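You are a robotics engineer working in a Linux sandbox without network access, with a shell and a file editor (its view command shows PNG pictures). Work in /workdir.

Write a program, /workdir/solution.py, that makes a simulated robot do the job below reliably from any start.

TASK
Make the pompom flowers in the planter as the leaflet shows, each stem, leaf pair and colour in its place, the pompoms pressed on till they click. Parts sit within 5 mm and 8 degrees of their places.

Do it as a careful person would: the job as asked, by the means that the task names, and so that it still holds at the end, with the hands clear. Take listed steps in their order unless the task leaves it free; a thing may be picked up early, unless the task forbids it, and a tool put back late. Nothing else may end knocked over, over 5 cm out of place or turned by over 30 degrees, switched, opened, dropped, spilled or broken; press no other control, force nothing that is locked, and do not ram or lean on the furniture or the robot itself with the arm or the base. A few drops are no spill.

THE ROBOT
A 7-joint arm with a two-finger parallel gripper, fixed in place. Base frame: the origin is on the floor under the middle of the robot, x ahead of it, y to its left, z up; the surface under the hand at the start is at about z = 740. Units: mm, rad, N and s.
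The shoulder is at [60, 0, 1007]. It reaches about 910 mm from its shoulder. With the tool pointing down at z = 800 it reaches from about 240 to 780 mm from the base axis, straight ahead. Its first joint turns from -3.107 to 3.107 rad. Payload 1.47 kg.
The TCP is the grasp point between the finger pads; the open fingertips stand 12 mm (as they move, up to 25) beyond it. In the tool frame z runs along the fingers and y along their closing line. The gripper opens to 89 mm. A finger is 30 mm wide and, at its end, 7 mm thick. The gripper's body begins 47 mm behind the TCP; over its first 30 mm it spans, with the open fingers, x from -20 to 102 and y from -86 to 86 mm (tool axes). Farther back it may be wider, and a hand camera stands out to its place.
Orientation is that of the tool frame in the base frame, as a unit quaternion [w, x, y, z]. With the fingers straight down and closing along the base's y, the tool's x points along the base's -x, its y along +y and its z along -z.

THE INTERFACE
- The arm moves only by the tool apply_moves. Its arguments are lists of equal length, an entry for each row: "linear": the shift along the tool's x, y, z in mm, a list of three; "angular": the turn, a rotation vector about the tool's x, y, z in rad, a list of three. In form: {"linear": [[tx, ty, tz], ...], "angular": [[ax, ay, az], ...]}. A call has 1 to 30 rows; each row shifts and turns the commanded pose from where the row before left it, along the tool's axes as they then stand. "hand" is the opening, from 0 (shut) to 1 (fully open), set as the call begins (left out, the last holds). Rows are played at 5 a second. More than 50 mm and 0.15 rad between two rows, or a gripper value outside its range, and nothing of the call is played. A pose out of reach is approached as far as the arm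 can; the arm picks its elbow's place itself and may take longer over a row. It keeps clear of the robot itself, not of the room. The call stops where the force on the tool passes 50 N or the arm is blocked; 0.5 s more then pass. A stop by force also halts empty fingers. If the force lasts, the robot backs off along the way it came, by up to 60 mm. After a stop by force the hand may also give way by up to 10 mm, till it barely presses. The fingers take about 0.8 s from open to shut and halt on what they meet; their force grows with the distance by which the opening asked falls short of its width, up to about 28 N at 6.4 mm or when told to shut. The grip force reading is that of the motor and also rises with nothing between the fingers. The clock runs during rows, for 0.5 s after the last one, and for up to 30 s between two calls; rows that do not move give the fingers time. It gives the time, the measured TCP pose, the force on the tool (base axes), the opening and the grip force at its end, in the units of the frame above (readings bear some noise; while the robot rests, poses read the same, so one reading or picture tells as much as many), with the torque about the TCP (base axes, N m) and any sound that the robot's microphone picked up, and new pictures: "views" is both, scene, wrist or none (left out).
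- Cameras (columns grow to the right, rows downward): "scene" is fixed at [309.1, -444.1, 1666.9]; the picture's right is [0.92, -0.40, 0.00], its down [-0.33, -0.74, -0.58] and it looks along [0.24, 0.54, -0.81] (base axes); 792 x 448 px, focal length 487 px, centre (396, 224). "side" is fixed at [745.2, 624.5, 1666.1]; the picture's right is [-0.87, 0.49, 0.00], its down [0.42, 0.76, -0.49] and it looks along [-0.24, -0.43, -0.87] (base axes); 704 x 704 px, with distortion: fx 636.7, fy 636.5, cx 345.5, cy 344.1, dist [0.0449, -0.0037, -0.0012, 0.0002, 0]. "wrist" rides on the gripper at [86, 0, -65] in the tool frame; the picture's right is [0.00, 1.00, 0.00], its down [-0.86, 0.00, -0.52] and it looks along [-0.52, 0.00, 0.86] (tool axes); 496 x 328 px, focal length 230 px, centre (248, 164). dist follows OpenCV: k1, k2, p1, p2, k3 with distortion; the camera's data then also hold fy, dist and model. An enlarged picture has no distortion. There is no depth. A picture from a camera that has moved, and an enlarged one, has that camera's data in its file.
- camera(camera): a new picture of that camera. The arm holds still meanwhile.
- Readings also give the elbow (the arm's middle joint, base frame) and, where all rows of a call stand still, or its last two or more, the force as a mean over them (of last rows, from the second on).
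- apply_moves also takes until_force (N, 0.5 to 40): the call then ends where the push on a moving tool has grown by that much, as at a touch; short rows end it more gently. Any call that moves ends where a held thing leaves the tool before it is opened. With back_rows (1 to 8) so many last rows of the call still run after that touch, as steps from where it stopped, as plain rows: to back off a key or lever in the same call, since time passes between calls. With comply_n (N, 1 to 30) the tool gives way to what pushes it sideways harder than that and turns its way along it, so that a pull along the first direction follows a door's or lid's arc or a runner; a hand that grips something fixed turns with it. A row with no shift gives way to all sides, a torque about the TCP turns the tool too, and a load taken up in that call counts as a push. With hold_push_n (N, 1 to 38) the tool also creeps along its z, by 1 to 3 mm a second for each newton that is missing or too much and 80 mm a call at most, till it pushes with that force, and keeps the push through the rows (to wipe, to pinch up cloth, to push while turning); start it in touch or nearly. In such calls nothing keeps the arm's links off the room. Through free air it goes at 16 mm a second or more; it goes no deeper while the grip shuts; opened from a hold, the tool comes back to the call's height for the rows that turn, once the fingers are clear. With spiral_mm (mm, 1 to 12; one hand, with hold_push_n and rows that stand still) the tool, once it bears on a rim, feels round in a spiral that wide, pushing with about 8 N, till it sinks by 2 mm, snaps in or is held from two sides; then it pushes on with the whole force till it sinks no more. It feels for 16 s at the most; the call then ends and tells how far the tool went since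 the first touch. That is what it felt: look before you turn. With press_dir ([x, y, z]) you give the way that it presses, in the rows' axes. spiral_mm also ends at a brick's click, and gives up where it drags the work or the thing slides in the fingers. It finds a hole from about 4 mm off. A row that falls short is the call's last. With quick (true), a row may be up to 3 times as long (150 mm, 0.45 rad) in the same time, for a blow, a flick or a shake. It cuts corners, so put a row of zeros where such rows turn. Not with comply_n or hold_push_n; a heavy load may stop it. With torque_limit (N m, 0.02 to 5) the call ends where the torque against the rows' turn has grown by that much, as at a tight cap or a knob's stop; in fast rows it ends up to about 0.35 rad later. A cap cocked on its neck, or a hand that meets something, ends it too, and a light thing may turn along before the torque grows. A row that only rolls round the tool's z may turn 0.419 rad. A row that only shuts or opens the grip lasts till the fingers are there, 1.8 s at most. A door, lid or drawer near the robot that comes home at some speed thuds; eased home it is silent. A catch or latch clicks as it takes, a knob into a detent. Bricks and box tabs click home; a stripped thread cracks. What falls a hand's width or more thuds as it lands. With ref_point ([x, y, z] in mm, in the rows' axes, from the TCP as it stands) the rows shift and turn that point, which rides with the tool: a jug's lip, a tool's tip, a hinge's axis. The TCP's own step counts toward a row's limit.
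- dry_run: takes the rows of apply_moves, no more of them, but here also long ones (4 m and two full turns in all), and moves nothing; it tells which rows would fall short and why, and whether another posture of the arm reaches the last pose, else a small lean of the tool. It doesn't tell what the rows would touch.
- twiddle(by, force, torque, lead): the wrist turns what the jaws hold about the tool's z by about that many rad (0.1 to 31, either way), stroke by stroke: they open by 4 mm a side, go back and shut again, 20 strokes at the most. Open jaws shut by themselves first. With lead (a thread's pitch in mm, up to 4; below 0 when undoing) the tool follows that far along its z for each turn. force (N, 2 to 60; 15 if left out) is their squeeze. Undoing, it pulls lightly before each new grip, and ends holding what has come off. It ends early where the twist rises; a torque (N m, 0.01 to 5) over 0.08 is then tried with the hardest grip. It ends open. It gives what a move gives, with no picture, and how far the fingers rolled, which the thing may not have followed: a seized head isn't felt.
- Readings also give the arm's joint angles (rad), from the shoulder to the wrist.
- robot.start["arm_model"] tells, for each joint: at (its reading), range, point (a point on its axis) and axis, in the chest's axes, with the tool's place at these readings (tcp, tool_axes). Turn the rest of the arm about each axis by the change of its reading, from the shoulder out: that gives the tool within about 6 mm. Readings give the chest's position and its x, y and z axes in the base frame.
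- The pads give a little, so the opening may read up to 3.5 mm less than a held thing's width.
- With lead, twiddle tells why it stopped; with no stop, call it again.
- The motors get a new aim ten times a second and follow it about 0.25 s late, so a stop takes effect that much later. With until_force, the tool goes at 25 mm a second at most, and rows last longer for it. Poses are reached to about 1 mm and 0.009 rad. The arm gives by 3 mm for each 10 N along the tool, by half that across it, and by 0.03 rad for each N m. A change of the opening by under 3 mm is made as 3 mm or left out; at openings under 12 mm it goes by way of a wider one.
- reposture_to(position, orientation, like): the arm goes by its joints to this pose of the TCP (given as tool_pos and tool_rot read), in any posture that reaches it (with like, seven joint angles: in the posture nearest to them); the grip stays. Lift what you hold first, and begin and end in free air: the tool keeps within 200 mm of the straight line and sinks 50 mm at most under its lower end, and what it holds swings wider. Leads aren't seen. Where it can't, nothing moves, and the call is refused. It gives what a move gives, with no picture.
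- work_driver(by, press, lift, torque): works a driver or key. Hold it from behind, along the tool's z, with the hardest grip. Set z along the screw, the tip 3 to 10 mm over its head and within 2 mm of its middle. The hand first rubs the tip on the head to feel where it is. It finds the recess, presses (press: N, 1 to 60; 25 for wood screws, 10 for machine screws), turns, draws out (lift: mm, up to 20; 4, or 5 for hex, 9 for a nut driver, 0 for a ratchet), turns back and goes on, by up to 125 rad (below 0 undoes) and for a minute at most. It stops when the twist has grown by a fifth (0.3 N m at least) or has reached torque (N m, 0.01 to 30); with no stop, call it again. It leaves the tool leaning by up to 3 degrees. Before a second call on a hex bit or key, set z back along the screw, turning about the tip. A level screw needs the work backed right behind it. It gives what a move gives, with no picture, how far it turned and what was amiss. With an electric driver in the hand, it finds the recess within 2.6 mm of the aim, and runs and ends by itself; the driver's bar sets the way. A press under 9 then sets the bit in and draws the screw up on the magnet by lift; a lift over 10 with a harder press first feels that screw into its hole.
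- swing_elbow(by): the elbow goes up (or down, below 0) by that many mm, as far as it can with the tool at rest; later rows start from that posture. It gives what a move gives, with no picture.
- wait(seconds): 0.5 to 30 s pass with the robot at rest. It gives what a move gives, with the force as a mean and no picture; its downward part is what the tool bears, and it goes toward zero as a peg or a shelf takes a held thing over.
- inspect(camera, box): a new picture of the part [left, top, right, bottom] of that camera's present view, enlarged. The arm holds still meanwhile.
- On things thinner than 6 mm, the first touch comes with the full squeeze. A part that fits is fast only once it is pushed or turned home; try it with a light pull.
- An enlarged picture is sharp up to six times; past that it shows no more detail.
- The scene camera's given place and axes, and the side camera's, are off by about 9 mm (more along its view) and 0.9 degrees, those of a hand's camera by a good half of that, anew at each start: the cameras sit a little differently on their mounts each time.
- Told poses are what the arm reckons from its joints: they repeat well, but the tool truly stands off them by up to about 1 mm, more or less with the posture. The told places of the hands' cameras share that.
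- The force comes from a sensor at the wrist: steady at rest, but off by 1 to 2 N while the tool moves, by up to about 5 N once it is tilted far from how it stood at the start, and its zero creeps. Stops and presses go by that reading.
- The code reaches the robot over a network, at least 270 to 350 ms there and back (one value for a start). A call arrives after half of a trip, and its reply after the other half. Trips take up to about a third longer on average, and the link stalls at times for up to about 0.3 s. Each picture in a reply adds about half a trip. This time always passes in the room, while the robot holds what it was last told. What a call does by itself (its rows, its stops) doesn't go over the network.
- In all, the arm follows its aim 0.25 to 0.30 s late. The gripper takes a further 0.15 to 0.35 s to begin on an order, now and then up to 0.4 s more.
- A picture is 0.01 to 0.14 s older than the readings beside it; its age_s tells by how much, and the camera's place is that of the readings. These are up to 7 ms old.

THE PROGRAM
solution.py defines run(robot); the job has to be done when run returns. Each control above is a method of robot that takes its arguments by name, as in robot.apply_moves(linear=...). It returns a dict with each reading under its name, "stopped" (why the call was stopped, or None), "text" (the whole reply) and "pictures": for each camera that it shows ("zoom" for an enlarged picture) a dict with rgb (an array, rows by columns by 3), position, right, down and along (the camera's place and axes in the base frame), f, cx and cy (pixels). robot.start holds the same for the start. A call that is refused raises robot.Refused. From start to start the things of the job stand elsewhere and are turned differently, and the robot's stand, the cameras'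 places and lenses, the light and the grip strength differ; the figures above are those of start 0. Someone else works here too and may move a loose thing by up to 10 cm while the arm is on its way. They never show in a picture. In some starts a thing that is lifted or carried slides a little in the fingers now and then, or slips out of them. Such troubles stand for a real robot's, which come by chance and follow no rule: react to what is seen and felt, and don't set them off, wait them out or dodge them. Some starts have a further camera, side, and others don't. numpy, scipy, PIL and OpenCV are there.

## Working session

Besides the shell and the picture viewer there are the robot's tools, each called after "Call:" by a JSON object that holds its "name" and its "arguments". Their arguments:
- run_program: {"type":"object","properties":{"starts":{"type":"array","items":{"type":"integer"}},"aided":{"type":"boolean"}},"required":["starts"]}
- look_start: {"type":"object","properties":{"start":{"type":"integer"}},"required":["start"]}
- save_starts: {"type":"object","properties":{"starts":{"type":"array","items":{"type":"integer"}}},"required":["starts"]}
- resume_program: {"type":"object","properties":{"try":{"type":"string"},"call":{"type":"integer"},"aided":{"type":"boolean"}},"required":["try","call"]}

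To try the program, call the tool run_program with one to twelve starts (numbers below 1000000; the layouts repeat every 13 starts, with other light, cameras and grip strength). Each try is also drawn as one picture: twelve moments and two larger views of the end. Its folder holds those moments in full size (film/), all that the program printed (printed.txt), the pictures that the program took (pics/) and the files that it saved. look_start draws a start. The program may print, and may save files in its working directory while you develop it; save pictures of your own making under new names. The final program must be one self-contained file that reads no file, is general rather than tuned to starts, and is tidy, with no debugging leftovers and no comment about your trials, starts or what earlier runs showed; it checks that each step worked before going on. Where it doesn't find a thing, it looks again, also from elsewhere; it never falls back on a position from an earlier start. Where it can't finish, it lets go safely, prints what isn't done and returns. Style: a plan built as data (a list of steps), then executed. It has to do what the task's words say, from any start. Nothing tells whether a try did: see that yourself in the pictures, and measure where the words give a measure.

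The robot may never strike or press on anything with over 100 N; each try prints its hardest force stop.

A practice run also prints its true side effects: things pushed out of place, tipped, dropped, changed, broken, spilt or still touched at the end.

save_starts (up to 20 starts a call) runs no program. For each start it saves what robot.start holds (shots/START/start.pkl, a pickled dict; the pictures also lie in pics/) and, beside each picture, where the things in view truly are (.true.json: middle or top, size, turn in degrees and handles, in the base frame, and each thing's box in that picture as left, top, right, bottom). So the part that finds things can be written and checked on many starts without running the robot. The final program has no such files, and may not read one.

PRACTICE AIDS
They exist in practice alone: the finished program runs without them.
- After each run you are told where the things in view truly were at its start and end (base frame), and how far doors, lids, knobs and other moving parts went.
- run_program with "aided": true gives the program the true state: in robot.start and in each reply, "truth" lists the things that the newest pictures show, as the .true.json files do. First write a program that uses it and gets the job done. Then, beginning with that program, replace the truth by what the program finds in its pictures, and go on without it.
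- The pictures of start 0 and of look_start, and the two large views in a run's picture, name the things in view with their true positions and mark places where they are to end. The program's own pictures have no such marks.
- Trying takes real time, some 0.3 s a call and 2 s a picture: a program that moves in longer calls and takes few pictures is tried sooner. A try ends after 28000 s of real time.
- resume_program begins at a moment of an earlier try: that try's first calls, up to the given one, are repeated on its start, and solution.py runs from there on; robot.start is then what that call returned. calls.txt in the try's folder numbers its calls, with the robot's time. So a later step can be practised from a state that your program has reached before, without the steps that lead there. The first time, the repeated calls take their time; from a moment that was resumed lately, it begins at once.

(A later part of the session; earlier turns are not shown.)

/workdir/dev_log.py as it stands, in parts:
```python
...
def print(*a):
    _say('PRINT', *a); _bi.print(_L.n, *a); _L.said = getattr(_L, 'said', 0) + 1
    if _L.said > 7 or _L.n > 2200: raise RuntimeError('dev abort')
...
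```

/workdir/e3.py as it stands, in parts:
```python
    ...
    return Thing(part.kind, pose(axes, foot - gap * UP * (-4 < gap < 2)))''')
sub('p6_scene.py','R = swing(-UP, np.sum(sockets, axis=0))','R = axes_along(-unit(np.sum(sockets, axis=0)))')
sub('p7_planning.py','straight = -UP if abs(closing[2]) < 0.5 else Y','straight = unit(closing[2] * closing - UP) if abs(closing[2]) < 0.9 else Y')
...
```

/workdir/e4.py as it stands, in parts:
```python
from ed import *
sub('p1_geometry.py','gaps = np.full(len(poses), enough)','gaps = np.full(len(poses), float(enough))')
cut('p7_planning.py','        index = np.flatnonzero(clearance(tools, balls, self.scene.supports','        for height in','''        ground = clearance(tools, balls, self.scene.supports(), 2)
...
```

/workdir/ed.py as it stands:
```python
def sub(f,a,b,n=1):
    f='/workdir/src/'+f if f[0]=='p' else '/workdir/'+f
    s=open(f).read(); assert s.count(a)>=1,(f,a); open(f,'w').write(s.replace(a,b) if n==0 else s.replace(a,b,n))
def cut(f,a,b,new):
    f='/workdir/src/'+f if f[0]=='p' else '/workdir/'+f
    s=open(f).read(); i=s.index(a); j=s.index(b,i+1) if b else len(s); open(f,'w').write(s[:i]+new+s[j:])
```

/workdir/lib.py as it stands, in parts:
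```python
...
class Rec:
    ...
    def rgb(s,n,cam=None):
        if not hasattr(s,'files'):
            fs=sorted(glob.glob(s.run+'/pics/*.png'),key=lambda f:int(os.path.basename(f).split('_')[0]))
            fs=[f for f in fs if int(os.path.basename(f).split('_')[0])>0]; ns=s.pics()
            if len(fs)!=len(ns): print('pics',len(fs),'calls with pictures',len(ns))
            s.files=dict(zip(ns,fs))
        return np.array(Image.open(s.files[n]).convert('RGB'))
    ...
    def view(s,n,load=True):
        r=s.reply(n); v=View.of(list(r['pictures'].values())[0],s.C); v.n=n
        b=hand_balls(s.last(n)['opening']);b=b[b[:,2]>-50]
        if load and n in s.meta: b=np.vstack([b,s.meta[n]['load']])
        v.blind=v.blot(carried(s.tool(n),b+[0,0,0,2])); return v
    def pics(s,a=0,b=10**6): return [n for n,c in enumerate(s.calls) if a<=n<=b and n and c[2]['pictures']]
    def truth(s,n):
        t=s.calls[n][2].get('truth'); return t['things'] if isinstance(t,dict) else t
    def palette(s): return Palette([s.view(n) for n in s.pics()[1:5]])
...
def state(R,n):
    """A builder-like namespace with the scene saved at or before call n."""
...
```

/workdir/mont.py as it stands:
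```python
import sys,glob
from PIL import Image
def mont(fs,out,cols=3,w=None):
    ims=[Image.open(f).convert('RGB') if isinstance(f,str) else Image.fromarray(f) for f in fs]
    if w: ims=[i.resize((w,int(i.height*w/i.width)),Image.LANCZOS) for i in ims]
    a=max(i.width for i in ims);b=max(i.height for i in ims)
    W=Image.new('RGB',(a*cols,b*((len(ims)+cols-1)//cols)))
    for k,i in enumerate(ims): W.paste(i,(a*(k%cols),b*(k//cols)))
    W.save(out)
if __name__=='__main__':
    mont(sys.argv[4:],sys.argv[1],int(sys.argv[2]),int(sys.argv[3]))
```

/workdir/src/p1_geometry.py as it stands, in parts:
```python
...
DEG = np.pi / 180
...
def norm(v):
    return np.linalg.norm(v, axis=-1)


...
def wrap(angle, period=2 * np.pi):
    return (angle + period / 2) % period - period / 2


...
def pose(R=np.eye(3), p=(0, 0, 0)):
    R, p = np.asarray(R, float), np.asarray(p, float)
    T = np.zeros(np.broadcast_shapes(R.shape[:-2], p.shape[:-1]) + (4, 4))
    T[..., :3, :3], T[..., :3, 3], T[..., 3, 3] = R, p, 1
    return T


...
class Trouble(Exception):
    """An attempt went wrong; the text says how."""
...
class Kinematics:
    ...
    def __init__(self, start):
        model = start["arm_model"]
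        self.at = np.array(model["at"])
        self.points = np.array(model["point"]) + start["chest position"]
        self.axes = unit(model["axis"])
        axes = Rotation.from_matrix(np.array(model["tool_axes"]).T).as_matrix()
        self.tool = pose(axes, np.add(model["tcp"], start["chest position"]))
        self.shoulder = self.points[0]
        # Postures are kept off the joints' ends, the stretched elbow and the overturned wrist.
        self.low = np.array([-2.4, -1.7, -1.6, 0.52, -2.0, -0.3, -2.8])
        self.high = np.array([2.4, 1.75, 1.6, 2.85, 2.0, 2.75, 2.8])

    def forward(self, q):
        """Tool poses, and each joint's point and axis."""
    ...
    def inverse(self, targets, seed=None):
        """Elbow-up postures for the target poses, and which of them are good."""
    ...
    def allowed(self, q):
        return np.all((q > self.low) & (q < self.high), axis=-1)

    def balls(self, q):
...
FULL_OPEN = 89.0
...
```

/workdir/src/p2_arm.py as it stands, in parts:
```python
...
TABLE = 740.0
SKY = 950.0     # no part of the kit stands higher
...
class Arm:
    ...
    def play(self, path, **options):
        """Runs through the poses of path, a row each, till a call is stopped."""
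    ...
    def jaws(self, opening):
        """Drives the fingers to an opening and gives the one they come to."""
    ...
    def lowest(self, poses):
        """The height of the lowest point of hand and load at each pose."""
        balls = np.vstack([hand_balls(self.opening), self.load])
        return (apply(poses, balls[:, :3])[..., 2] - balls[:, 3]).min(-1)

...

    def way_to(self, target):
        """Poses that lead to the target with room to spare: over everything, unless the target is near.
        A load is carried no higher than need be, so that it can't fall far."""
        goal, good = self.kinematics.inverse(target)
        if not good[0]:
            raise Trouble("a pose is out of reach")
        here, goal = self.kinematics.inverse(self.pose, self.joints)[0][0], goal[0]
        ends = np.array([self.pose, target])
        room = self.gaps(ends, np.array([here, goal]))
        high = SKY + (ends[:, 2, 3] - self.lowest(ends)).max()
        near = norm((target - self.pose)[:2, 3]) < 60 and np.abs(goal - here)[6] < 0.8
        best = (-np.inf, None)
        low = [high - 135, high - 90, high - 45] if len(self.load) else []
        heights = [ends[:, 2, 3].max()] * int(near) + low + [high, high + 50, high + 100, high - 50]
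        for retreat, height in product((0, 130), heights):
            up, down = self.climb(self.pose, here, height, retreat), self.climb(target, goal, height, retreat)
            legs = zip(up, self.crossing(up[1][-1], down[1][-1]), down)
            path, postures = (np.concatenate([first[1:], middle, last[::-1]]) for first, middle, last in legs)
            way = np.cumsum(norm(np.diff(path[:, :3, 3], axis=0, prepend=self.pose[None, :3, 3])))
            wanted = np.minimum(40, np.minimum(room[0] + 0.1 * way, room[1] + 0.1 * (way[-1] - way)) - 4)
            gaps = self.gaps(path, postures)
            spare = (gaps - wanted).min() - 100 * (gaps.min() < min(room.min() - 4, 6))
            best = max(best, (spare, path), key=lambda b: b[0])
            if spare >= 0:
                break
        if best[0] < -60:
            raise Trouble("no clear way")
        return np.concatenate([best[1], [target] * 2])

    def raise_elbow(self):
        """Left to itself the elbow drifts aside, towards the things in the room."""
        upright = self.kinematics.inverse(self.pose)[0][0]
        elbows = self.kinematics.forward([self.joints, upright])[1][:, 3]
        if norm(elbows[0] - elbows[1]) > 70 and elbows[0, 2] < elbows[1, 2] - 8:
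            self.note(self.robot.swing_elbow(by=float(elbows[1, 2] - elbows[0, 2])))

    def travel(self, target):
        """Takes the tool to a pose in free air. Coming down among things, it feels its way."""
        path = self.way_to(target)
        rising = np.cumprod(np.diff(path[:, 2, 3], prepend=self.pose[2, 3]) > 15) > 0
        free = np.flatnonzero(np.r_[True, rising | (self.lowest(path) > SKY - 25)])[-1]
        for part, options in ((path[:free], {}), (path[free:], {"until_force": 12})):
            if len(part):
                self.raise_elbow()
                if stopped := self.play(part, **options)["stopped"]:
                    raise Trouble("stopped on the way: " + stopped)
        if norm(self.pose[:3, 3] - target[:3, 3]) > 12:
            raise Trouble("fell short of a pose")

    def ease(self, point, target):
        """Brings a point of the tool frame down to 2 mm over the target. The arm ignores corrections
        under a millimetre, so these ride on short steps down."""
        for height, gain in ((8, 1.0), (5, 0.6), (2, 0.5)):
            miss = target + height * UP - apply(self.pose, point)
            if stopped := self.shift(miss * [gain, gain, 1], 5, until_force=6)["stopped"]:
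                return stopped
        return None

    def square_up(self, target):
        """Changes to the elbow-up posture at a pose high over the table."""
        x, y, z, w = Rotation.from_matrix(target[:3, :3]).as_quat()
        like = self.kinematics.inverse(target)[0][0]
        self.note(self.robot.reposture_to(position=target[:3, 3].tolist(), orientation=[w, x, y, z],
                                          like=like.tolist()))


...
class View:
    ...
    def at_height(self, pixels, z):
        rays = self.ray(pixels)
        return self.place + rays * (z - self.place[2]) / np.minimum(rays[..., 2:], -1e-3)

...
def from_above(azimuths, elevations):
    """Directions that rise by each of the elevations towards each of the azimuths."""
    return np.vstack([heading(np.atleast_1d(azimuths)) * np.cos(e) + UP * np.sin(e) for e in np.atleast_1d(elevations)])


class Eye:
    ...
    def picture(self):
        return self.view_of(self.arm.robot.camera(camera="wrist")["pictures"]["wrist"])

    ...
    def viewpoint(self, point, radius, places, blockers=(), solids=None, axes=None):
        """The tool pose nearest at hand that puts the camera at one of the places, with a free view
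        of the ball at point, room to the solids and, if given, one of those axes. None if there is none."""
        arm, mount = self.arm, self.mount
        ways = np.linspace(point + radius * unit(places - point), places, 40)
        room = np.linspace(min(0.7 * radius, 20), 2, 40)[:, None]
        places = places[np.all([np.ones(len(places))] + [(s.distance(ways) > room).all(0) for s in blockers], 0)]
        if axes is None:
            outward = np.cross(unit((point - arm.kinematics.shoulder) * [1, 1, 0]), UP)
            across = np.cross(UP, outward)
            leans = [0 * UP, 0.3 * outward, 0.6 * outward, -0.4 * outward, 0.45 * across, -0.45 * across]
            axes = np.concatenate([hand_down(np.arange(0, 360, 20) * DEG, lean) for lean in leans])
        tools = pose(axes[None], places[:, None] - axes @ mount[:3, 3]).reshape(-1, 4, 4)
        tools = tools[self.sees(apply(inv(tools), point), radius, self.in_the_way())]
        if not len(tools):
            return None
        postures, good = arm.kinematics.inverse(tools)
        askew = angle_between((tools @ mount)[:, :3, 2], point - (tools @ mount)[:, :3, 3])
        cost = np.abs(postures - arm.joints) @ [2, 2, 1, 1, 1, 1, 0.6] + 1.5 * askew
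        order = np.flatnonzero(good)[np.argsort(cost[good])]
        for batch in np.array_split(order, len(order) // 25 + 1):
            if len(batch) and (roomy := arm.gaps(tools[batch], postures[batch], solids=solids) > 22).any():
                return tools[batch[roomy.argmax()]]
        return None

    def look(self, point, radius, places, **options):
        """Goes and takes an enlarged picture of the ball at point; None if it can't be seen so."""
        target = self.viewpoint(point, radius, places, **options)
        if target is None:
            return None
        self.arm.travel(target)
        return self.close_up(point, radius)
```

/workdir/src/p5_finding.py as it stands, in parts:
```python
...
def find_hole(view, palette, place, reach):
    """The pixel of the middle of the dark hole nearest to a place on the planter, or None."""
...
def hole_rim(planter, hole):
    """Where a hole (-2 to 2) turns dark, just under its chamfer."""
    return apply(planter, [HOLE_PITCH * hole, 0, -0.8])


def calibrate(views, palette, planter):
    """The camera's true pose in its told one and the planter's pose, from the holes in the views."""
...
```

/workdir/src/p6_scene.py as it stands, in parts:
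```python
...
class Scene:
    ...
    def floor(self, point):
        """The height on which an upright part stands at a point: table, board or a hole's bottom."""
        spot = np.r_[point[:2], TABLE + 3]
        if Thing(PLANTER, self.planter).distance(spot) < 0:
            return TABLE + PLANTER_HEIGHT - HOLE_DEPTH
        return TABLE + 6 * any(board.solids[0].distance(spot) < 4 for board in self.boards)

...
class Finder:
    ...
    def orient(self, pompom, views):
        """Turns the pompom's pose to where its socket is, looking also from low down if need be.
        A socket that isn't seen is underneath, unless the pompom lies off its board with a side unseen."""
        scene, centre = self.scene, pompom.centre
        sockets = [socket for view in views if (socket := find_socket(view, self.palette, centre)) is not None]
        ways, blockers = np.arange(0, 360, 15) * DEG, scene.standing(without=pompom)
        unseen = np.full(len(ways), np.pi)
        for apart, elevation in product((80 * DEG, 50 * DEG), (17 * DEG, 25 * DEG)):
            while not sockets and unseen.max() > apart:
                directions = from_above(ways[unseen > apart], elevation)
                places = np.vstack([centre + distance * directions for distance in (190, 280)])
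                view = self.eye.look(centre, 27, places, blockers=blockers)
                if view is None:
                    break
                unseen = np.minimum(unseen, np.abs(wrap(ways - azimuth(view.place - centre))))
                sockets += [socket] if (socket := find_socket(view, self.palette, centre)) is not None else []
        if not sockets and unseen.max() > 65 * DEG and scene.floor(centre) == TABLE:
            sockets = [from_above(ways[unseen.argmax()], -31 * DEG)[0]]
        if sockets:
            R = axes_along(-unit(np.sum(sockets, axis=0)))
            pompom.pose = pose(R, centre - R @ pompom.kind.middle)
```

```bash
cd /workdir && cat > t48.py <<'EOF'
exec(open('lib.py').read())
for run in sorted(glob.glob('runs/023_start*')):
    R=Rec(run); G=[];A=[]
    for n,(name,kw,r) in enumerate(R.calls):
        if 'joint angles' in r:
            A.append(r['joint angles']+[r['tool_pos'][2]])
            if name=='apply_moves' and 'hand' in kw and r['tool_pos'][2]<930: G.append(r['joint angles']+[n])
    G=np.array(G);A=np.array(A)
    print(run[-3:],'grips q6 min',np.sort(G[:,5])[:4],'|q5|',np.abs(G[:,4]).max(),'q4',G[:,3].max(),'| all q6',np.sort(A[:,5])[[0,2,5,10]],'q3',np.abs(A[:,2]).max(),'q2',A[:,1].min(),'zmax',A[:,7].max())
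print(R.calls[0][2]['arm_model']['range'])
EOF
python t48.py 2>&1 | cut -c1-400
```

```text
105 grips q6 min [-0.27 -0.21  0.04  0.53] |q5| 1.407 q4 2.506 | all q6 [-0.27 -0.27 -0.21  0.04] q3 3.063 q2 -1.183 zmax 1585.1
106 grips q6 min [0.07 0.15 0.31 0.56] |q5| 1.702 q4 2.784 | all q6 [0.07 0.07 0.15 0.31] q3 1.318 q2 -0.855 zmax 1258.0
107 grips q6 min [-0.23 -0.1   0.43  0.56] |q5| 0.897 q4 2.576 | all q6 [-0.23 -0.23 -0.1   0.06] q3 1.466 q2 -0.616 zmax 1271.8
108 grips q6 min [0.26 0.58 0.58 0.61] |q5| 0.965 q4 2.608 | all q6 [-0.29  0.    0.26  0.4 ] q3 1.464 q2 -1.124 zmax 1353.6
109 grips q6 min [0.26 0.42 0.53 0.56] |q5| 1.025 q4 2.585 | all q6 [-0.17  0.06  0.26  0.42] q3 2.747 q2 -0.944 zmax 1352.6
110 grips q6 min [-0.31 -0.3  -0.2  -0.1 ] |q5| 2.011 q4 2.836 | all q6 [-0.31 -0.31 -0.3  -0.2 ] q3 1.665 q2 -1.009 zmax 1260.0
111 grips q6 min [0.18 0.27 0.5  0.51] |q5| 1.869 q4 2.759 | all q6 [-0.29  0.18  0.27  0.38] q3 1.236 q2 -1.637 zmax 1264.2
112 grips q6 min [-0.34 -0.3  -0.28  0.01] |q5| 1.847 q4 2.854 | all q6 [-0.34 -0.34 -0.3  -0.27] q3 1.339 q2 -0.874 zmax 1271.4
113 grips q6 min [-0.28  0.04  0.53  0.55] |q5| 1.115 q4 2.539 | all q6 [-0.28 -0.28 -0.27  0.03] q3 2.154 q2 -0.909 zmax 1364.4
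114 grips q6 min [-0.1   0.55  0.7   0.7 ] |q5| 1.189 q4 2.569 | all q6 [-0.1  -0.1   0.55  0.68] q3 1.054 q2 -0.742 zmax 1271.1
115 grips q6 min [0.76 0.8  0.82 0.94] |q5| 0.218 q4 2.492 | all q6 [0.47 0.57 0.59 0.62] q3 1.396 q2 -1.012 zmax 1254.0
116 grips q6 min [-0.12 -0.1   0.02  0.28] |q5| 0.967 q4 2.553 | all q6 [-0.12 -0.12 -0.1   0.06] q3 1.021 q2 -0.721 zmax 1271.5
[[-3.05433, 3.05433], [-2.02458, 2.05949], [-3.05433, 3.05433], [-0.05236, 3.15905], [-3.05433, 3.05433], [-1.65806, 3.10669], [-3.05433, 3.05433]]
```

```bash
cd /workdir && cat > e7.py <<'EOF'
from ed import *
sub('p1_geometry.py','self.low = np.array([-2.4, -1.7,','self.low = np.array([-2.4, -1.2,')
sub('p1_geometry.py','''        return np.all((q > self.low) & (q < self.high), axis=-1)
''','''        """With the wrist nearly straight, the forearm's roll adds to the hand's."""
        roll = q[:, 6] + q[:, 4] * np.cos(q[:, 5])
        return np.all((q > self.low) & (q < self.high), axis=1) & (np.abs(roll) < self.high[6])
''')
sub('p2_arm.py','''    def way_to(self, target):''','''    def posture(self):
        """The elbow-up posture nearest to the present one, with the upper arm the usual way round."""
        q = self.joints.copy()
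        if abs(q[2]) > np.pi / 2:
            q[:3] = wrap(q[0] + np.pi), -q[1], wrap(q[2] + np.pi)
        return self.kinematics.inverse(self.pose, q)[0][0]

    def way_to(self, target):''')
sub('p2_arm.py','here, goal = self.kinematics.inverse(self.pose, self.joints)[0][0], goal[0]','here, goal = self.posture(), goal[0]')
sub('p2_arm.py','''        upright = self.kinematics.inverse(self.pose)[0][0]
        elbows = self.kinematics.forward([self.joints, upright])[1][:, 3]
''','''        elbows = self.kinematics.forward([self.joints, self.posture()])[1][:, 3]
''')
cut('p2_arm.py','    def travel(self, target):','    def ease(','''    def follow(self, path):
        """Plays a path through free air. Coming down among things, it feels its way."""
        rising = np.cumprod(np.diff(path[:, 2, 3], prepend=self.pose[2, 3]) > 15) > 0
        free = np.flatnonzero(np.r_[True, rising | (self.lowest(path) > SKY - 25)])[-1]
        for part, options in ((path[:free], {}), (path[free:], {"until_force": 12})):
            if len(part):
                self.raise_elbow()
                if stopped := self.play(part, **options)["stopped"]:
                    raise Trouble("stopped on the way: " + stopped)
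        if norm(self.pose[:3, 3] - path[-1, :3, 3]) > 12:
            raise Trouble("fell short of a pose")

    def travel(self, target):
        """Takes the tool to a pose. An upper arm that has turned over is first stood up and turned back."""
        if abs(self.joints[2]) > 2.0:
            bearing, roll = np.clip(self.posture()[[0, 6]], [-0.7, -2], [0.7, 2])
            home = self.kinematics.forward([bearing, 0, 0, 1.5, 0, 1.64, roll])[0][0]
            self.follow(self.way_to(home))
            self.square_up(home)
        self.follow(self.way_to(target))

''')
sub('p2_arm.py','''+ 1.5 * askew
''','''+ 1.5 * askew + 3 * (postures[:, 5] < 0.35)
''')
sub('p6_scene.py','''        """Turns the pompom's pose to where its socket is, looking also from low down if need be.
        A socket that isn't seen is underneath, unless the pompom lies off its board with a side unseen."""''',
'''        """Turns the pompom's pose to where its socket is, looking also from low down if need be.
        A socket that isn't seen is taken to be underneath."""''')
sub('p6_scene.py','''        if not sockets and unseen.max() > 65 * DEG and scene.floor(centre) == TABLE:
            sockets = [from_above(ways[unseen.argmax()], -31 * DEG)[0]]
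''','')
sub('p6_scene.py','''                self.arm.travel(target)
                views.append(self.eye.picture())
            if len(views) == 4''','''                self.arm.travel(target)
                if self.arm.opening < FULL_OPEN - 5:
                    self.arm.jaws(FULL_OPEN)
                views.append(self.eye.picture())
            if len(views) == 4''')
EOF
python e7.py && python t47.py 2>&1 | cut -c1-330; python - <<'EOF'
import os;os.chdir('/workdir')
exec(open('lib.py').read())
R=Rec('023_start105');b=state(R,507);print(b.arm.kinematics.forward([0.3,0,0,1.5,0,1.64,1])[0][0]);print(b.arm.posture(),b.arm.joints)
EOF
cat t41.py t43.py t44.py; ./lg.sh 023_start115 0 2000 | cut -c1-200 | tail -70
```

```text
023_start111 [ 337.3 -402.   760.1]
[45.04 30.04 15.04  0.04 14.96 29.96 44.96 59.96 74.96 60.14 45.14 30.14 15.14  0.14 14.86 29.86 44.86 59.86 44.88 29.88 14.88  0.12 15.12 30.12]
none
[ 292.1  -248.97  824.62] [-0.36 -0.25 -0.9 ] [[-0.6  -0.04 -0.    2.56 -0.56  0.88 -2.28]] (array([[-0.82,  0.93, -0.01,  1.08,  0.06,  1.52,  0.9 ]]), array([ True]))
48 [[461.0, -419.0, 831.0], [449.0, -406.0, 934.0], [439.0, -392.0, 991.0], [428.0, -376.0, 1001.0], [413.0, -357.0, 1009.0], [396.0, -339.0, 1014.0], [376.0, -319.0, 1015.0], [355.0, -300.0, 1013.0], [333.0, -281.0, 1006.0], [310.0, -262.0, 996.0], [292.0, -249.0, 958.0], [292.0, -249.0, 851.0]]
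023_start106 [ 521.1 -294.6  766.3]
[30.21 15.21  0.21 14.79 29.79 44.79 59.79 74.79 89.79 89.72 74.72 59.72 44.72 29.72 14.72  0.28 15.28 30.28 45.28 60.28 75.28 75.21 60.21 45.21]
none
[ 400.7  -174.79  851.74] [-0.23 -0.37 -0.9 ] [[-0.26 -0.   -0.    2.42 -0.54  0.94 -1.64]] (array([[-0.12,  0.86,  0.  ,  1.27, -0.43,  1.25,  0.42]]), array([ True]))
31 [[660.0, -157.0, 829.0], [660.0, -157.0, 949.0], [628.0, -167.0, 994.0], [577.0, -176.0, 1006.0], [517.0, -181.0, 1007.0], [452.0, -179.0, 995.0], [401.0, -175.0, 953.0], [401.0, -175.0, 852.0]]
[ 350.63 -174.99  819.67] [ 0.23  0.37 -0.9 ] [[-0.76 -0.08  0.    2.62  0.64  0.8   1.53]] (array([[-0.12,  0.86,  0.  ,  1.27, -0.43,  1.25,  0.42]]), array([ True]))
37 [[660.0, -157.0, 829.0], [660.0, -157.0, 949.0], [621.0, -181.0, 987.0], [563.0, -201.0, 996.0], [504.0, -208.0, 1001.0], [446.0, -204.0, 1001.0], [395.0, -192.0, 994.0], [351.0, -175.0, 979.0], [351.0, -175.0, 873.0], [351.0, -175.0, 820.0]]
[ 504.31 -380.67  816.44] [-0.33  0.21 -0.92] [[-0.69  0.93 -0.    1.06 -0.05  1.55  0.37]] (array([[-0.12,  0.86,  0.  ,  1.27, -0.43,  1.25,  0.42]]), array([ True]))
23 [[660.0, -157.0, 829.0], [660.0, -157.0, 949.0], [607.0, -240.0, 974.0], [525.0, -327.0, 975.0], [489.0, -368.0, 924.0], [504.0, -381.0, 816.0]]
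[[   0.76   -0.64    0.    504.32]
 [  -0.64   -0.76    0.    137.45]
 [   0.     -0.     -1.   1155.02]
 [   0.      0.      0.      1.  ]]
[-0.63 -0.3  -0.    1.67  0.14  1.51  0.07] [-0.59 -0.3  -0.04  1.67  0.13  1.51  0.08]
exec(open('lib.py').read())
R=Rec('023_start115')
for n in sorted(R.states):
    if n<700:
        b=state(R,n);print(n,b.scene.planter[:3,3],azimuth(b.scene.planter[:3,0])/DEG,len(b.scene.planted),[l.pose[:3,3] for l in b.scene.leaflet])
pal=R.palette()
W=[n for n in R.pics(286,297) if R.calls[n][0]=='camera'];print(W)
V=[R.view(n) for n in W]
sights=[white_sight(v,pal) for v in V];ch=mean_map(sights,790)
sc,T=best_rectangle(ch,(155,41),np.arange(0,180,3)*DEG,790,[(0,1),(0,-1)]);print(sc,T[:3,3],fit_large(PLANTER,sights,T).share, 'known',fit_large(PLANTER,sights,state(R,286).scene.planter).share)
ims=[v.rgb for v in V]+[np.dstack([(ch*255).astype(np.uint8)]*3)]
C=[n for n in R.pics(10,40) if R.calls[n][0]=='inspect'];print(C);ims+=[R.rgb(n) for n in C[:6]]
mont(ims,'v/a.png',4,400)
print(R.C[:3,3],rotvec(R.C[:3,:3])/DEG)
exec(open('lib.py').read())
for run in sorted(glob.glob('runs/023*')):
    R=Rec(run);pal=R.palette();old=R.C.copy();pl=state(R,100).scene.planter.copy();pl[2,3]=790
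    ns=[n for n in R.pics(10,30) if R.calls[n][0]=='inspect'][:5];R.C=np.eye(4)
    C,p=calibrate([R.view(n) for n in ns],pal,pl);t=[t for t in R.truth(0) if 'planter' in t['name']][0]
    print(run[-3:],p[:3,3]-t['centre']-[0,0,25],C[:3,3],C[:3,3]-old[:3,3],rotvec(C[:3,:3])/DEG,'lean',[int(angle_between(R.tool(n)[:3,2],-UP)/DEG) for n in ns],'spin',[int(azimuth(R.tool(n)[:3,0])/DEG) for n in ns])
exec(open('lib.py').read())
R=Rec('023_start115');b=state(R,286);pal=b.finder.palette;pl=b.scene.planter
ns=[n for n in R.pics(10,30) if R.calls[n][0]=='inspect'][:5];R.C=np.eye(4);R.C,_=calibrate([R.view(n) for n in ns],pal,pl)
for ns,c in (((227,229,231),(744.7,209.2,810)),((413,415,417),(745,210,810)),((471,473,475),(752,188,810)),((532,534,536),(750,191,810)),((362,364,366),(771,137,748))):
    V=[R.view(n) for n in ns];f=find_greens(V,pal,np.array(c),145,b.scene.planted_parts(),b.scene.large(),b.scene.floor)
    print(ns,[(x.kind.name,x.centre,round(x.tilt/DEG),[bool(v.shows(x.points).all()) for v in V],np.abs(x.points-c)[:,:2].max().round()) for x in f])
 457 1050 check_row -> None (from 444, cpu 1.3)
 463 1063 inspect long stem@1 [V459 V461 V463] -> False (from 463)
 499 1148 survey -> None (from 430, cpu 13.2)
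 518 1199 check_row -> None (from 512)
 524 1212 inspect long stem@1 [V520 V522 V524] -> False (from 524)
 562 1297 survey -> None (from 499, cpu 11.8)
 582 1348 check_row -> None (from 576)
 588 1361 inspect long stem@1 [V584 V586 V588] -> False (from 588)
 625 1440 survey -> None (from 562, cpu 12.2)
 631 1452 locate long stem -> <long stem [772. 138.2 749.6] tilt 90.3 err[-1. 2.2 4.6] tilt 90> (from 430, cpu 37.7)
 631 1452 choose -> None (from 631)
 631 1452 choose -> <grip w8 o17 cost 10.8 at [ 71.7 0. 105.4] axis [-71. -0. -71.]> (from 631)
 636 1468 refit1 share 0.85 len 170 moved [-1.1 -0.4 -0. ] turned [-0. -0. 0.4] <long stem [770.9 137.9 749.6] tilt 90.3 err[-2.1 1.9 4.6] tilt 90>
 638 1472 ! [776. 88.9 776.4] F [5.6, 1.1, 0.0] op 16.1 touch
 638 1472 take <long stem [772. 138.2 749.6] tilt 90.3 err[-1. 2.2 4.6] tilt 90> <grip w8 o17 cost 10.8 at [ 71.7 0. 105.4] axis [-71. -0. -71.]> RAISED Trouble('something is in the way of t
 638 1472 rearrange <long stem [772. 138.2 749.6] tilt 90.3 err[-1. 2.2 4.6] tilt 90> RAISED Trouble('something is in the way of the long stem')
 638 1472 PRINT long stem at hole 4: something is in the way of the long stem
 644 1488 free -> None (from 638)
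 664 1544 check_row -> None (from 657)
 670 1558 inspect long stem@1 [V666 V668 V670] -> False (from 670)
 701 1632 survey -> None (from 644, cpu 9.6)
 701 1632 == advance long stem@1 
 719 1678 check_row -> None (from 713)
 725 1690 inspect long stem@1 [V721 V723 V725] -> False (from 725)
 756 1758 survey -> None (from 701, cpu 10.6)
 777 1817 check_row -> None (from 770)
 783 1830 inspect long stem@1 [V779 V781 V783] -> False (from 783)
 807 1886 survey -> None (from 756, cpu 9.5)
 825 1936 check_row -> None (from 819)
 831 1949 inspect long stem@1 [V827 V829 V831] -> False (from 831)
 861 2018 survey -> None (from 807, cpu 10.4)
 867 2031 locate long stem -> <long stem [772.4 136.8 747.7] tilt 90.4 err[-0.6 0.8 2.7] tilt 90> (from 701, cpu 31.0)
 867 2031 choose -> None (from 867)
 867 2031 choose -> None (from 867)
 867 2031 rearrange <long stem [772.4 136.8 747.7] tilt 90.4 err[-0.6 0.8 2.7] tilt 90> RAISED Trouble("the long stem can't be taken where it lies")
 867 2031 PRINT long stem at hole 4: the long stem can't be taken where it lies
 873 2038 free -> None (from 867)
 892 2089 check_row -> None (from 886)
 898 2102 inspect long stem@1 [V894 V896 V898] -> False (from 898)
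 935 2184 survey -> None (from 873, cpu 9.8)
 935 2184 == advance long stem@1 
 941 2197 locate long stem -> <long stem [772.3 137.1 749.2] tilt 89.6 err[-0.7 1.1 4.2] tilt 90> (from 935)
 941 2197 choose -> <grip w8 o17 cost 11.0 at [62.5 -0. 96.2] axis [-71. -0. -71.]> (from 941)
 947 2218 refit1 share 0.87 len 148 moved [-1.5 -0.4 -0. ] turned [-0. -0. 0.1] <long stem [770.8 136.7 749.2] tilt 89.6 err[-2.2 0.7 4.2] tilt 90>
 952 2226 take <long stem [772.3 137.1 749.2] tilt 89.6 err[-1.7 1.1 4.2] tilt 91> <grip w8 o17 cost 11.0 at [62.5 -0. 96.2] axis [-71. -0. -71.]> RAISED Trouble('the fingers missed the long
 952 2226 PRINT long stem at hole 4: the fingers missed the long stem
 958 2243 free -> None (from 952)
 979 2296 check_row -> None (from 973)
 985 2310 inspect long stem@1 [V981 V983 V985] -> False (from 985)
1009 2365 survey -> None (from 958, cpu 8.6)
1009 2365 == advance long stem@1 
1028 2416 check_row -> None (from 1021)
1034 2430 inspect long stem@1 [V1030 V1032 V1034] -> False (from 1034)
1059 2480 survey -> None (from 1009, cpu 8.1)
1065 2494 locate long stem -> <long stem [773.8 137.4 748.7] tilt 90.1 err[-0.2 1.4 3.7] tilt 90> (from 1009, cpu 8.7)
1065 2494 choose -> None (from 1065)
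1065 2494 choose -> None (from 1065)
1065 2494 rearrange <long stem [773.8 137.4 748.7] tilt 90.1 err[-0.2 1.4 3.7] tilt 90> RAISED Trouble("the long stem can't be taken where it lies")
1065 2494 PRINT long stem at hole 4: the long stem can't be taken where it lies
1071 2501 free -> None (from 1065)
1089 2546 check_row -> None (from 1083)
1095 2559 inspect long stem@1 [V1091 V1093 V1095] -> False (from 1095)
1132 2644 survey -> None (from 1071, cpu 12.3)
1132 2644 == advance long stem@1 
1138 2658 locate long stem -> <long stem [773.5 136.9 748.3] tilt 90.2 err[-0.5 0.9 3.3] tilt 90> (from 1132)
1138 2658 choose -> None (from 1138)
1138 2658 choose -> None (from 1138)
1138 2658 rearrange <long stem [773.5 136.9 748.3] tilt 90.2 err[-0.5 0.9 3.3] tilt 90> RAISED Trouble("the long stem can't be taken where it lies")
1138 2658 PRINT long stem at hole 4: the long stem can't be taken where it lies
1138 2658 Traceback (most recent call last):
```

```bash
cd /workdir && python t43.py 2>&1 | cut -c1-250; for r in runs/023_start*; do echo -n "$r "; grep " locate " $r/log.txt | grep -o "\(pompom\|leaf pair\) \[[^>]*>" | grep -o "err\[[^]]*\]" | sed 's/err\[//;s/\]//' | python -c "
import sys,numpy as np
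a=np.loadtxt(sys.stdin,ndmin=2);print(len(a),np.median(a,0) if len(a) else '',np.abs(a).max(0) if len(a) else '')" 2>/dev/null; done
```

```text
105 [-0.94 -0.51  0.  ] [ 2.27  0.59 13.22] [ 0.03 -0.06  0.05] [ 0.1  -0.06 -0.8 ] lean [0, 0, 0, 0, 0] spin [99, 140, 120, -20, 0]
106 [ 0.51  0.24 -0.  ] [-3.61  3.24  1.55] [-0.02 -0.02 -0.  ] [ 0.18 -0.29  0.03] lean [0, 0, 0, 0, 0] spin [-119, -120, -59, 19, 119]
107 [-0.09  0.82  0.  ] [-4.24 -0.16  0.46] [-0.01  0.01 -0.  ] [-0.62 -0.22 -0.32] lean [0, 0, 0, 0, 0] spin [-80, -80, -20, 59, 140]
108 [ 0.38 -0.87 -0.  ] [ -2.09   0.81 -10.9 ] [-0.02 -0.03 -0.01] [-0.02 -0.12 -0.08] lean [0, 0, 0, 0, 0] spin [79, 120, 99, -40, -20]
109 [-0.69 -0.71  0.  ] [ 2.27  2.2  -6.92] [-0.01 -0.03  0.  ] [ 0.62 -0.54  0.17] lean [0, 0, 0, 0, 0] spin [80, 119, 120, -39, 0]
110 [ 0.01 -0.05 -0.  ] [ -5.69  -1.46 -15.79] [-0.17  0.2  -0.31] [ 0.38 -0.19 -0.04] lean [0, 17, 17, 0, 0] spin [119, 159, -80, -39, 39]
111 [-0.11  0.63 -0.  ] [ 1.18 -1.27 -0.06] [ 0.02  0.04 -0.02] [ 0.77 -0.43 -0.54] lean [0, 0, 0, 0, 0] spin [79, 120, 160, -99, -20]
112 [ 0.31  0.45 -0.  ] [-2.38 -1.96  8.14] [ 0.01  0.02 -0.01] [ 0.01 -0.08  0.09] lean [0, 0, 0, 0, 0] spin [-119, -119, -80, 20, 100]
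113 [-1.    0.53 -0.  ] [  1.3   -1.26 -11.01] [-0.03  0.01 -0.01] [-0.48 -0.09  0.22] lean [0, 0, 0, 0, 0] spin [-100, -100, -39, 39, 139]
114 [-0.34  0.05 -0.  ] [ 0.97 -3.23  9.95] [ 0.02  0.02 -0.05] [-0.03 -0.08  0.07] lean [0, 0, 0, 0, 0] spin [99, 140, 120, -19, 39]
115 [0.56 2.01 0.  ] [-2.04  3.76 -2.69] [-0.07 -1.57  2.81] [ 0.06  0.07 -0.44] lean [0, 0, 0, 17, 0] spin [80, 119, 159, -80, -19]
116 [-0.62 -1.01  0.  ] [ 3.67 -2.17  0.73] [ 0.29 -0.04  0.4 ] [-0.02 -0.4   0.15] lean [0, 0, 0, 0, 25] spin [-99, -100, -39, 39, 161]
runs/023_start105 11 [-0.7 -0.7  0.4] [1.4 1.3 0.8]
runs/023_start106 10 [-0.1 -0.2  0.3] [0.6 1.1 0.4]
runs/023_start107 11 [-0.1  0.8  0.4] [0.7 1.  0.7]
runs/023_start108 12 [-0.2  -0.35  0.25] [0.7 1.3 0.7]
runs/023_start109 12 [-0.15 -0.35  0.35] [0.9 1.2 0.9]
runs/023_start110 20 [ 0.45 -0.2  -0.2 ] [1.2 1.  1.1]
runs/023_start111 15 [-0.1 -0.1  0.4] [0.8 0.7 0.5]
runs/023_start112 24 [ 0.9   0.6  -0.45] [1.5 1.4 1. ]
runs/023_start113 15 [-1.   0.6  0.1] [1.5 0.9 0.5]
runs/023_start114 10 [ 0.   -0.75  0.2 ] [1.3 1.2 0.4]
runs/023_start115 0  
runs/023_start116 11 [ 0.1 -0.3  0.5] [0.9 1.3 1.1]
```

```bash
cd /workdir && cat > t49.py <<'EOF'
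exec(open('lib.py').read())
for run in ['runs/023_start115','runs/023_start116','runs/023_start110']:
    R=Rec(run);pal=R.palette();pl=state(R,100).scene.planter.copy();pl[2,3]=790
    ns=[n for n in R.pics(10,30) if R.calls[n][0]=='inspect'][:6];R.C=np.eye(4)
    V=[R.view(n) for n in ns]
    C,p=calibrate(V[:5],pal,pl);t=[t for t in R.truth(0) if 'planter' in t['name']][0]
    print(run,ns,p[:3,3]-t['centre'],t)
    ims=[]
    for v in V:
        tv=replace(v,pose=v.told@C);row=[];im=v.rgb.copy()
        for h in range(-2,3):
            px=find_hole(v,pal,hole_rim(pl,h),20)
            row.append(None if px is None else (tv.at_height(px,789.2)-hole_rim(p,h))[:2].round(2).tolist())
            if px is not None: cv2.circle(im,tuple(int(a) for a in px),2,(255,0,0),-1)
        print(v.n,(v.place-p[:3,3]).round(),row);ims.append(im)
    if '115' in run: mont(ims,'v/a.png',3,500)
EOF
python t49.py 2>&1 | cut -c1-250
```

```text
runs/023_start115 [18, 20, 22, 25, 27, 29] [ 0.56  2.01 25.  ] {'name': 'wooden planter', 'centre': [564.0, 18.0, 765.0], 'size': [310.0, 82.0, 50.0], 'yaw': -174.0, 'tilt': 0, 'foot_top_z': [740.0, 790.0]}
18 [ 43. 180. 260.] [[0.03, -0.16], [-0.1, -0.21], [-0.07, -0.19], [0.03, -0.15], [0.07, -0.19]]
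20 [-122.  204.  259.] [[-0.2, 0.25], [-0.28, 0.16], [-0.21, 0.2], [-0.19, 0.25], [-0.08, 0.29]]
22 [-177.   46.  259.] [[0.18, 0.23], [0.01, 0.38], [-0.01, 0.08], [-0.05, 0.14], [-0.03, 0.13]]
25 [ -43. -173.  261.] [[0.98, 0.15], [0.89, 0.19], [0.82, 0.2], [0.72, 0.18], [0.52, 0.14]]
27 [177. -40. 260.] [[-0.12, -0.06], [-0.15, -0.07], [-0.52, -0.03], [-0.65, -0.1], [-1.07, -0.19]]
29 [  15. -152.  250.] [None, None, None, None, None]
runs/023_start116 [18, 20, 22, 24, 26, 28] [-0.62 -1.01 25.  ] {'name': 'wooden planter', 'centre': [582.0, 31.0, 765.0], 'size': [310.0, 82.0, 50.0], 'yaw': 154.0, 'tilt': 0, 'foot_top_z': [740.0, 790.0]}
18 [ -22. -180.  259.] [[-0.06, -0.12], [-0.1, -0.0], [-0.12, 0.13], [0.01, 0.01], [0.02, 0.2]]
20 [  -9. -234.  261.] [None, [-0.12, 0.05], [-0.04, 0.1], [-0.02, -0.01], [-0.03, 0.14]]
22 [ 123. -132.  260.] [[0.3, -0.13], [0.19, -0.11], [0.08, -0.01], [0.05, -0.14], [0.06, 0.02]]
24 [132. 124. 261.] [[0.18, 0.08], [0.11, 0.08], [-0.07, 0.07], [-0.02, 0.01], [-0.06, -0.14]]
26 [-125.  134.  260.] [[-0.05, 0.06], [-0.06, -0.0], [0.0, -0.29], [0.21, -0.2], [0.65, -0.35]]
28 [ 27. -44. 295.] [None, None, None, None, None]
runs/023_start110 [18, 20, 23, 26, 28, 30] [ 0.01 -0.05 25.  ] {'name': 'wooden planter', 'centre': [531.0, 50.0, 765.0], 'size': [310.0, 82.0, 50.0], 'yaw': 54.0, 'tilt': 0, 'foot_top_z': [740.0, 790.0]}
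18 [-115.  143.  261.] [[-0.22, -0.32], [-0.1, -0.24], [-0.06, -0.27], [-0.06, -0.35], [0.02, -0.45]]
20 [-235.   26.  260.] [[-0.88, 0.19], [-0.7, 0.24], [-0.64, 0.35], [-0.49, 0.44], [-0.35, 0.54]]
23 [ -97. -155.  260.] [[0.02, 0.18], [0.03, 0.17], [-0.04, 0.17], [0.08, 0.14], [0.14, 0.13]]
26 [ 112. -143.  260.] [[0.01, -0.0], [0.17, -0.03], [0.07, -0.02], [0.17, 0.11], [0.23, 0.13]]
28 [142. 114. 261.] [[0.33, -0.33], [0.22, -0.21], [0.08, -0.19], [-0.0, -0.25], [-0.08, -0.28]]
30 [105. -20. 240.] [None, None, None, None, None]
```

View /workdir/v/a.png

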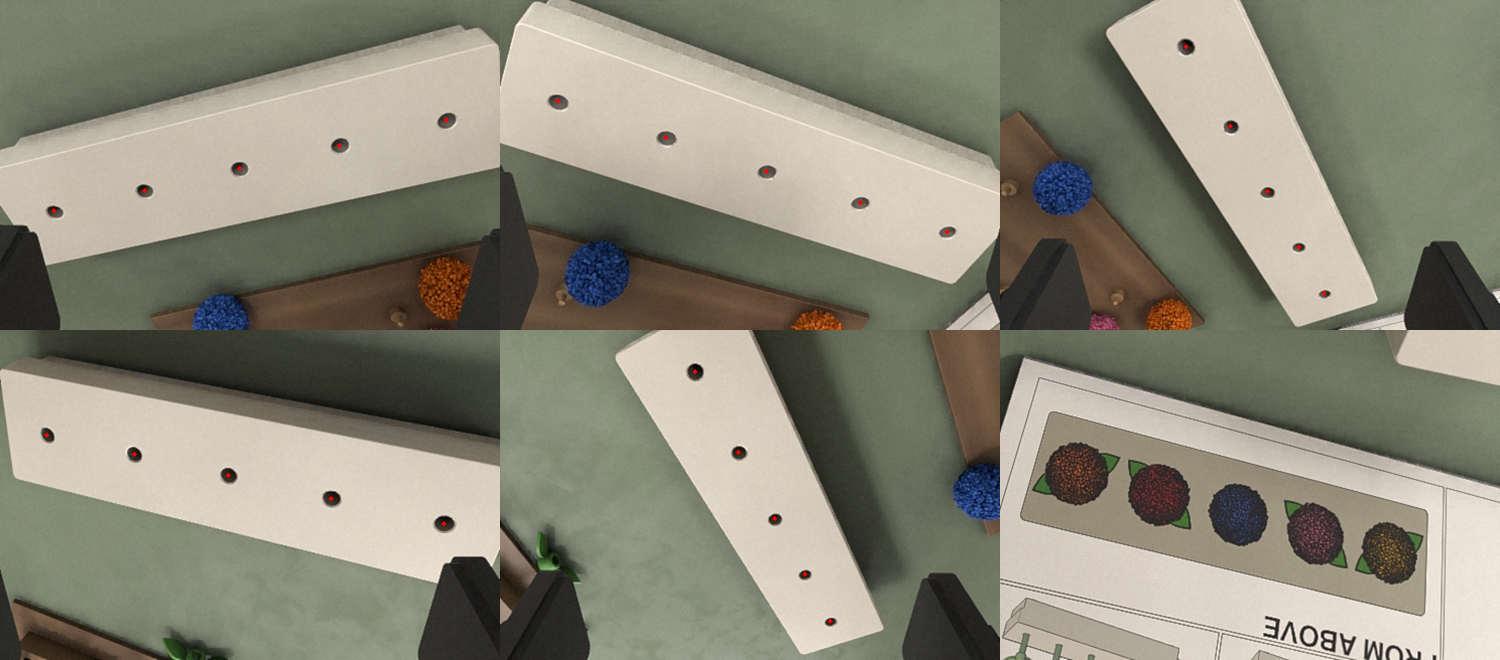

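```bash
cd /workdir && cat > t50.py <<'EOF'
exec(open('lib.py').read())
import re
rows=[]
for run in sorted(sum([glob.glob('runs/%s*'%a) for a in sys.argv[1:]],[])):
    try: R=Rec(run)
    except Exception: continue
    L=open(run+'/log.txt').read().splitlines()
    for i,l in enumerate(L):
        m=re.match(r'\s*(\d+)\s+\d+ take <(\w+ \w+) \[([^\]]*)\] tilt ([\d.]+).*<grip w(\d+) o(\d+) cost ([\d.]+) at \[([^\]]*)\] axis \[([^\]]*)\]> (->|RAISED)(.*)',l)
        if not m: continue
        n=int(m[1]); k=n
        while not(R.calls[k][1].get('hand')==0): k-=1
        j=k+1; out='ok'
        while j<len(R.calls) and 'hand' not in R.calls[j][1]:
            s=R.calls[j][2].get('stopped') or ''
            if 'left' in s: out='SLIP at %s after %.0f s'%(np.round(R.calls[j][2]['tool_pos']),R.calls[j][2]['t']-R.calls[k][2]['t']);break
            j+=1
        rows.append((m[2].split()[1],int(m[5]),round(float(m[4])),m[8],m[9],R.calls[k+1][2]['opening'],run[5:],n,out,m[11][:60] if m[10]!='->' else ''))
for r in rows:
    if r[8]!='ok' or r[9] or r[0]=='pair' and (r[1]!=17 or r[2]>5): print(*r)
print(Counter((r[0],r[1]) for r in rows))
print(Counter((r[3].split()[0][:4],r[8][:2]) for r in rows if r[0]=='pair' and r[1]==17 and r[2]<5))
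EOF
python t50.py 022 023 2>&1 | cut -c1-220
```

```text
pair 17 0  7.  0. 27.   -0.    0. -100. 16.7 022_start1 245 SLIP at [514. 287. 980.] after 6 s 
pair 17 0 -7.  0. 27.   -0.    0. -100. 17.2 022_start1 320 SLIP at [425. 294. 980.] after 6 s 
pair 67 89 -7. -0. 24.  87.  -0. -50. 67.5 022_start1 423 ok 
pair 67 90 -0.2 -0.  31.1 -50.  -0. -87. 67.5 022_start1 476 ok 
pair 67 91  3.9 -0.  28.  -71.  -0. -71. 67.5 022_start1 530 SLIP at [626. 286. 967.] after 7 s 
pair 14 90 -0. -7. 22.   0. 100.  -0. 14.1 022_start1 584 ok 
pair 67 90  5. -0. 26. -87.  -0. -50. 14.1 022_start1 601 ok  Trouble("the leaf pair isn't where it was")
pair 67 90  7.  0. 24. -87.   0. -50. 67.5 022_start1 663 ok 
pair 67 89 -7. -0. 24.  87.  -0. -50. 67.7 022_start11 277 ok 
pair 67 0 -20.9   0.   26.   71.   0. -71. 67.7 022_start11 330 ok 
pair 67 89 -26.6  -0.   12.2 100.  -0.  -0. 67.7 022_start11 385 ok 
pair 17 0 -7. -0. 27.    0.   -0. -100. 16.8 022_start2 302 SLIP at [559. 390. 822.] after 4 s  Trouble("the leaf pair doesn't come up: stopped in row 10: 
pair 17 0 -7.  0. 27.   -0.    0. -100. 16.8 022_start2 535 ok  Trouble("the leaf pair isn't where it was")
pompom 40 98 -17.3   0.   24.8  87.   0. -50. 40.5 022_start2 925 SLIP at [ 330. -380.  838.] after 20 s 
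pair 67 89 -7. -0. 24.  87.  -0. -50. 67.5 022_start4 278 ok 
pair 67 90  3.9  0.  28.  -71.   0. -71. 0.0 022_start4 351 ok  Trouble('the fingers missed the leaf pair')
pair 67 90 -8.9 -0.  19.2  97.  -0. -26. 67.5 022_start4 463 ok 
pair 67 0  0.   0.  26.8    0.    0. -100. 67.1 022_start7 289 SLIP at [ 335. -379.  945.] after 13 s 
pair 17 0 -7.  0. 27.   -0.    0. -100. 67.1 022_start7 343 SLIP at [ 335. -379.  945.] after 13 s  Trouble("the leaf pair isn't where it was")
pair 67 0 -1.9 -0.  31.1 -26.  -0. -97. 67.1 022_start7 400 SLIP at [ 335. -379.  945.] after 13 s  Trouble('no clear way')
pair 67 0 -1.9  0.  31.1 -26.   0. -97. 67.1 022_start7 549 SLIP at [ 335. -379.  945.] after 13 s  Trouble('no clear way')
pair 20 140 -1.3 -4.9 17.2 18. 71. 68. 19.8 022_start9 281 ok 
pair 67 90  3.9  0.  28.  -71.   0. -71. 67.6 022_start9 383 ok 
pair 17 26 11.9 -0.  28.9 -71.  -0. -71. 16.7 022_start9 499 ok 
pompom 40 180 -10.    0.   -6.5 50.  0. 87. 41.0 022_start9 757 SLIP at [ 651. -306.  949.] after 8 s 
pair 67 89 -7. -0. 24.  87.  -0. -50. 67.5 023_start105 273 ok 
pair 67 90  3.9 -0.  28.  -71.  -0. -71. 67.5 023_start105 396 ok 
pair 17 0  7. -0. 27.    0.   -0. -100. 7.9 023_start107 396 ok  Trouble("the leaf pair isn't where it was")
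pair 67 88 -7. -0. 24.  87.  -0. -50. 67.6 023_start108 296 ok 
pair 67 88  3.9  0.  28.  -71.   0. -71. 67.6 023_start108 402 ok 
pair 67 0  0.   0.  26.8    0.    0. -100. 67.2 023_start109 264 SLIP at [609. 402. 822.] after 5 s  Trouble("the leaf pair doesn't come up: stopped in row 11: 
pair 67 0 -5.1  0.  31.1  26.   0. -97. 67.2 023_start109 451 SLIP at [429. 446. 862.] after 14 s 
pair 67 88 -7. -0. 24.  87.  -0. -50. 67.5 023_start109 544 ok 
pair 67 0 -7.  -0.  31.8   -0.   -0. -100. 67.5 023_start110 244 ok 
pair 67 0  0.   0.  26.8    0.    0. -100. 67.2 023_start110 297 ok 
pompom 40 120 -19.3   0.    5.6 97.  0. 26. 40.5 023_start110 751 SLIP at [ 639. -219.  847.] after 13 s 
pair 67 0  0.   0.  26.8    0.    0. -100. 67.3 023_start111 244 ok 
pair 17 0 -7. -0. 27.    0.   -0. -100. 16.6 023_start111 317 SLIP at [550. 358. 807.] after 3 s  Trouble("the leaf pair doesn't come up: stopped in row 8: t
pair 67 0 -0.  -0.  26.8   -0.   -0. -100. 67.3 023_start111 460 ok 
pair 20 140 -1.3 -4.9 14.2 18. 71. 68. 19.6 023_start113 274 ok 
pair 67 90 -0.2 -0.  31.1 -50.  -0. -87. 3.2 023_start113 299 ok  Trouble('the fingers missed the leaf pair')
pair 67 89 -7. -0. 24.  87.  -0. -50. 67.7 023_start113 361 ok 
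pair 17 28 11.9 -0.  28.9 -71.  -0. -71. 16.8 023_start113 467 ok 
stem 8 0   0.    0.  147.1    0.    0. -100. 7.9 023_start115 185 SLIP at [ 618.   87. 1072.] after 7 s 
stem 8 90  71.7   0.  105.4 -71.  -0. -71. 7.9 023_start115 638 ok  Trouble('something is in the way of the long stem')
stem 8 90 62.5 -0.  96.2 -71.  -0. -71. 0.0 023_start115 952 ok  Trouble('the fingers missed the long stem')
Counter({('pompom', 40): 154, ('stem', 8): 97, ('pair', 17): 79, ('pair', 67): 28, ('pair', 20): 2, ('pair', 14): 1})
Counter({('-7.', 'ok'): 55, ('10.5', 'ok'): 7, ('-7.', 'SL'): 4, ('-5.2', 'ok'): 4, ('7.', 'ok'): 3, ('-8.8', 'ok'): 2, ('7.', 'SL'): 1, ('-10.', 'ok'): 1})
```

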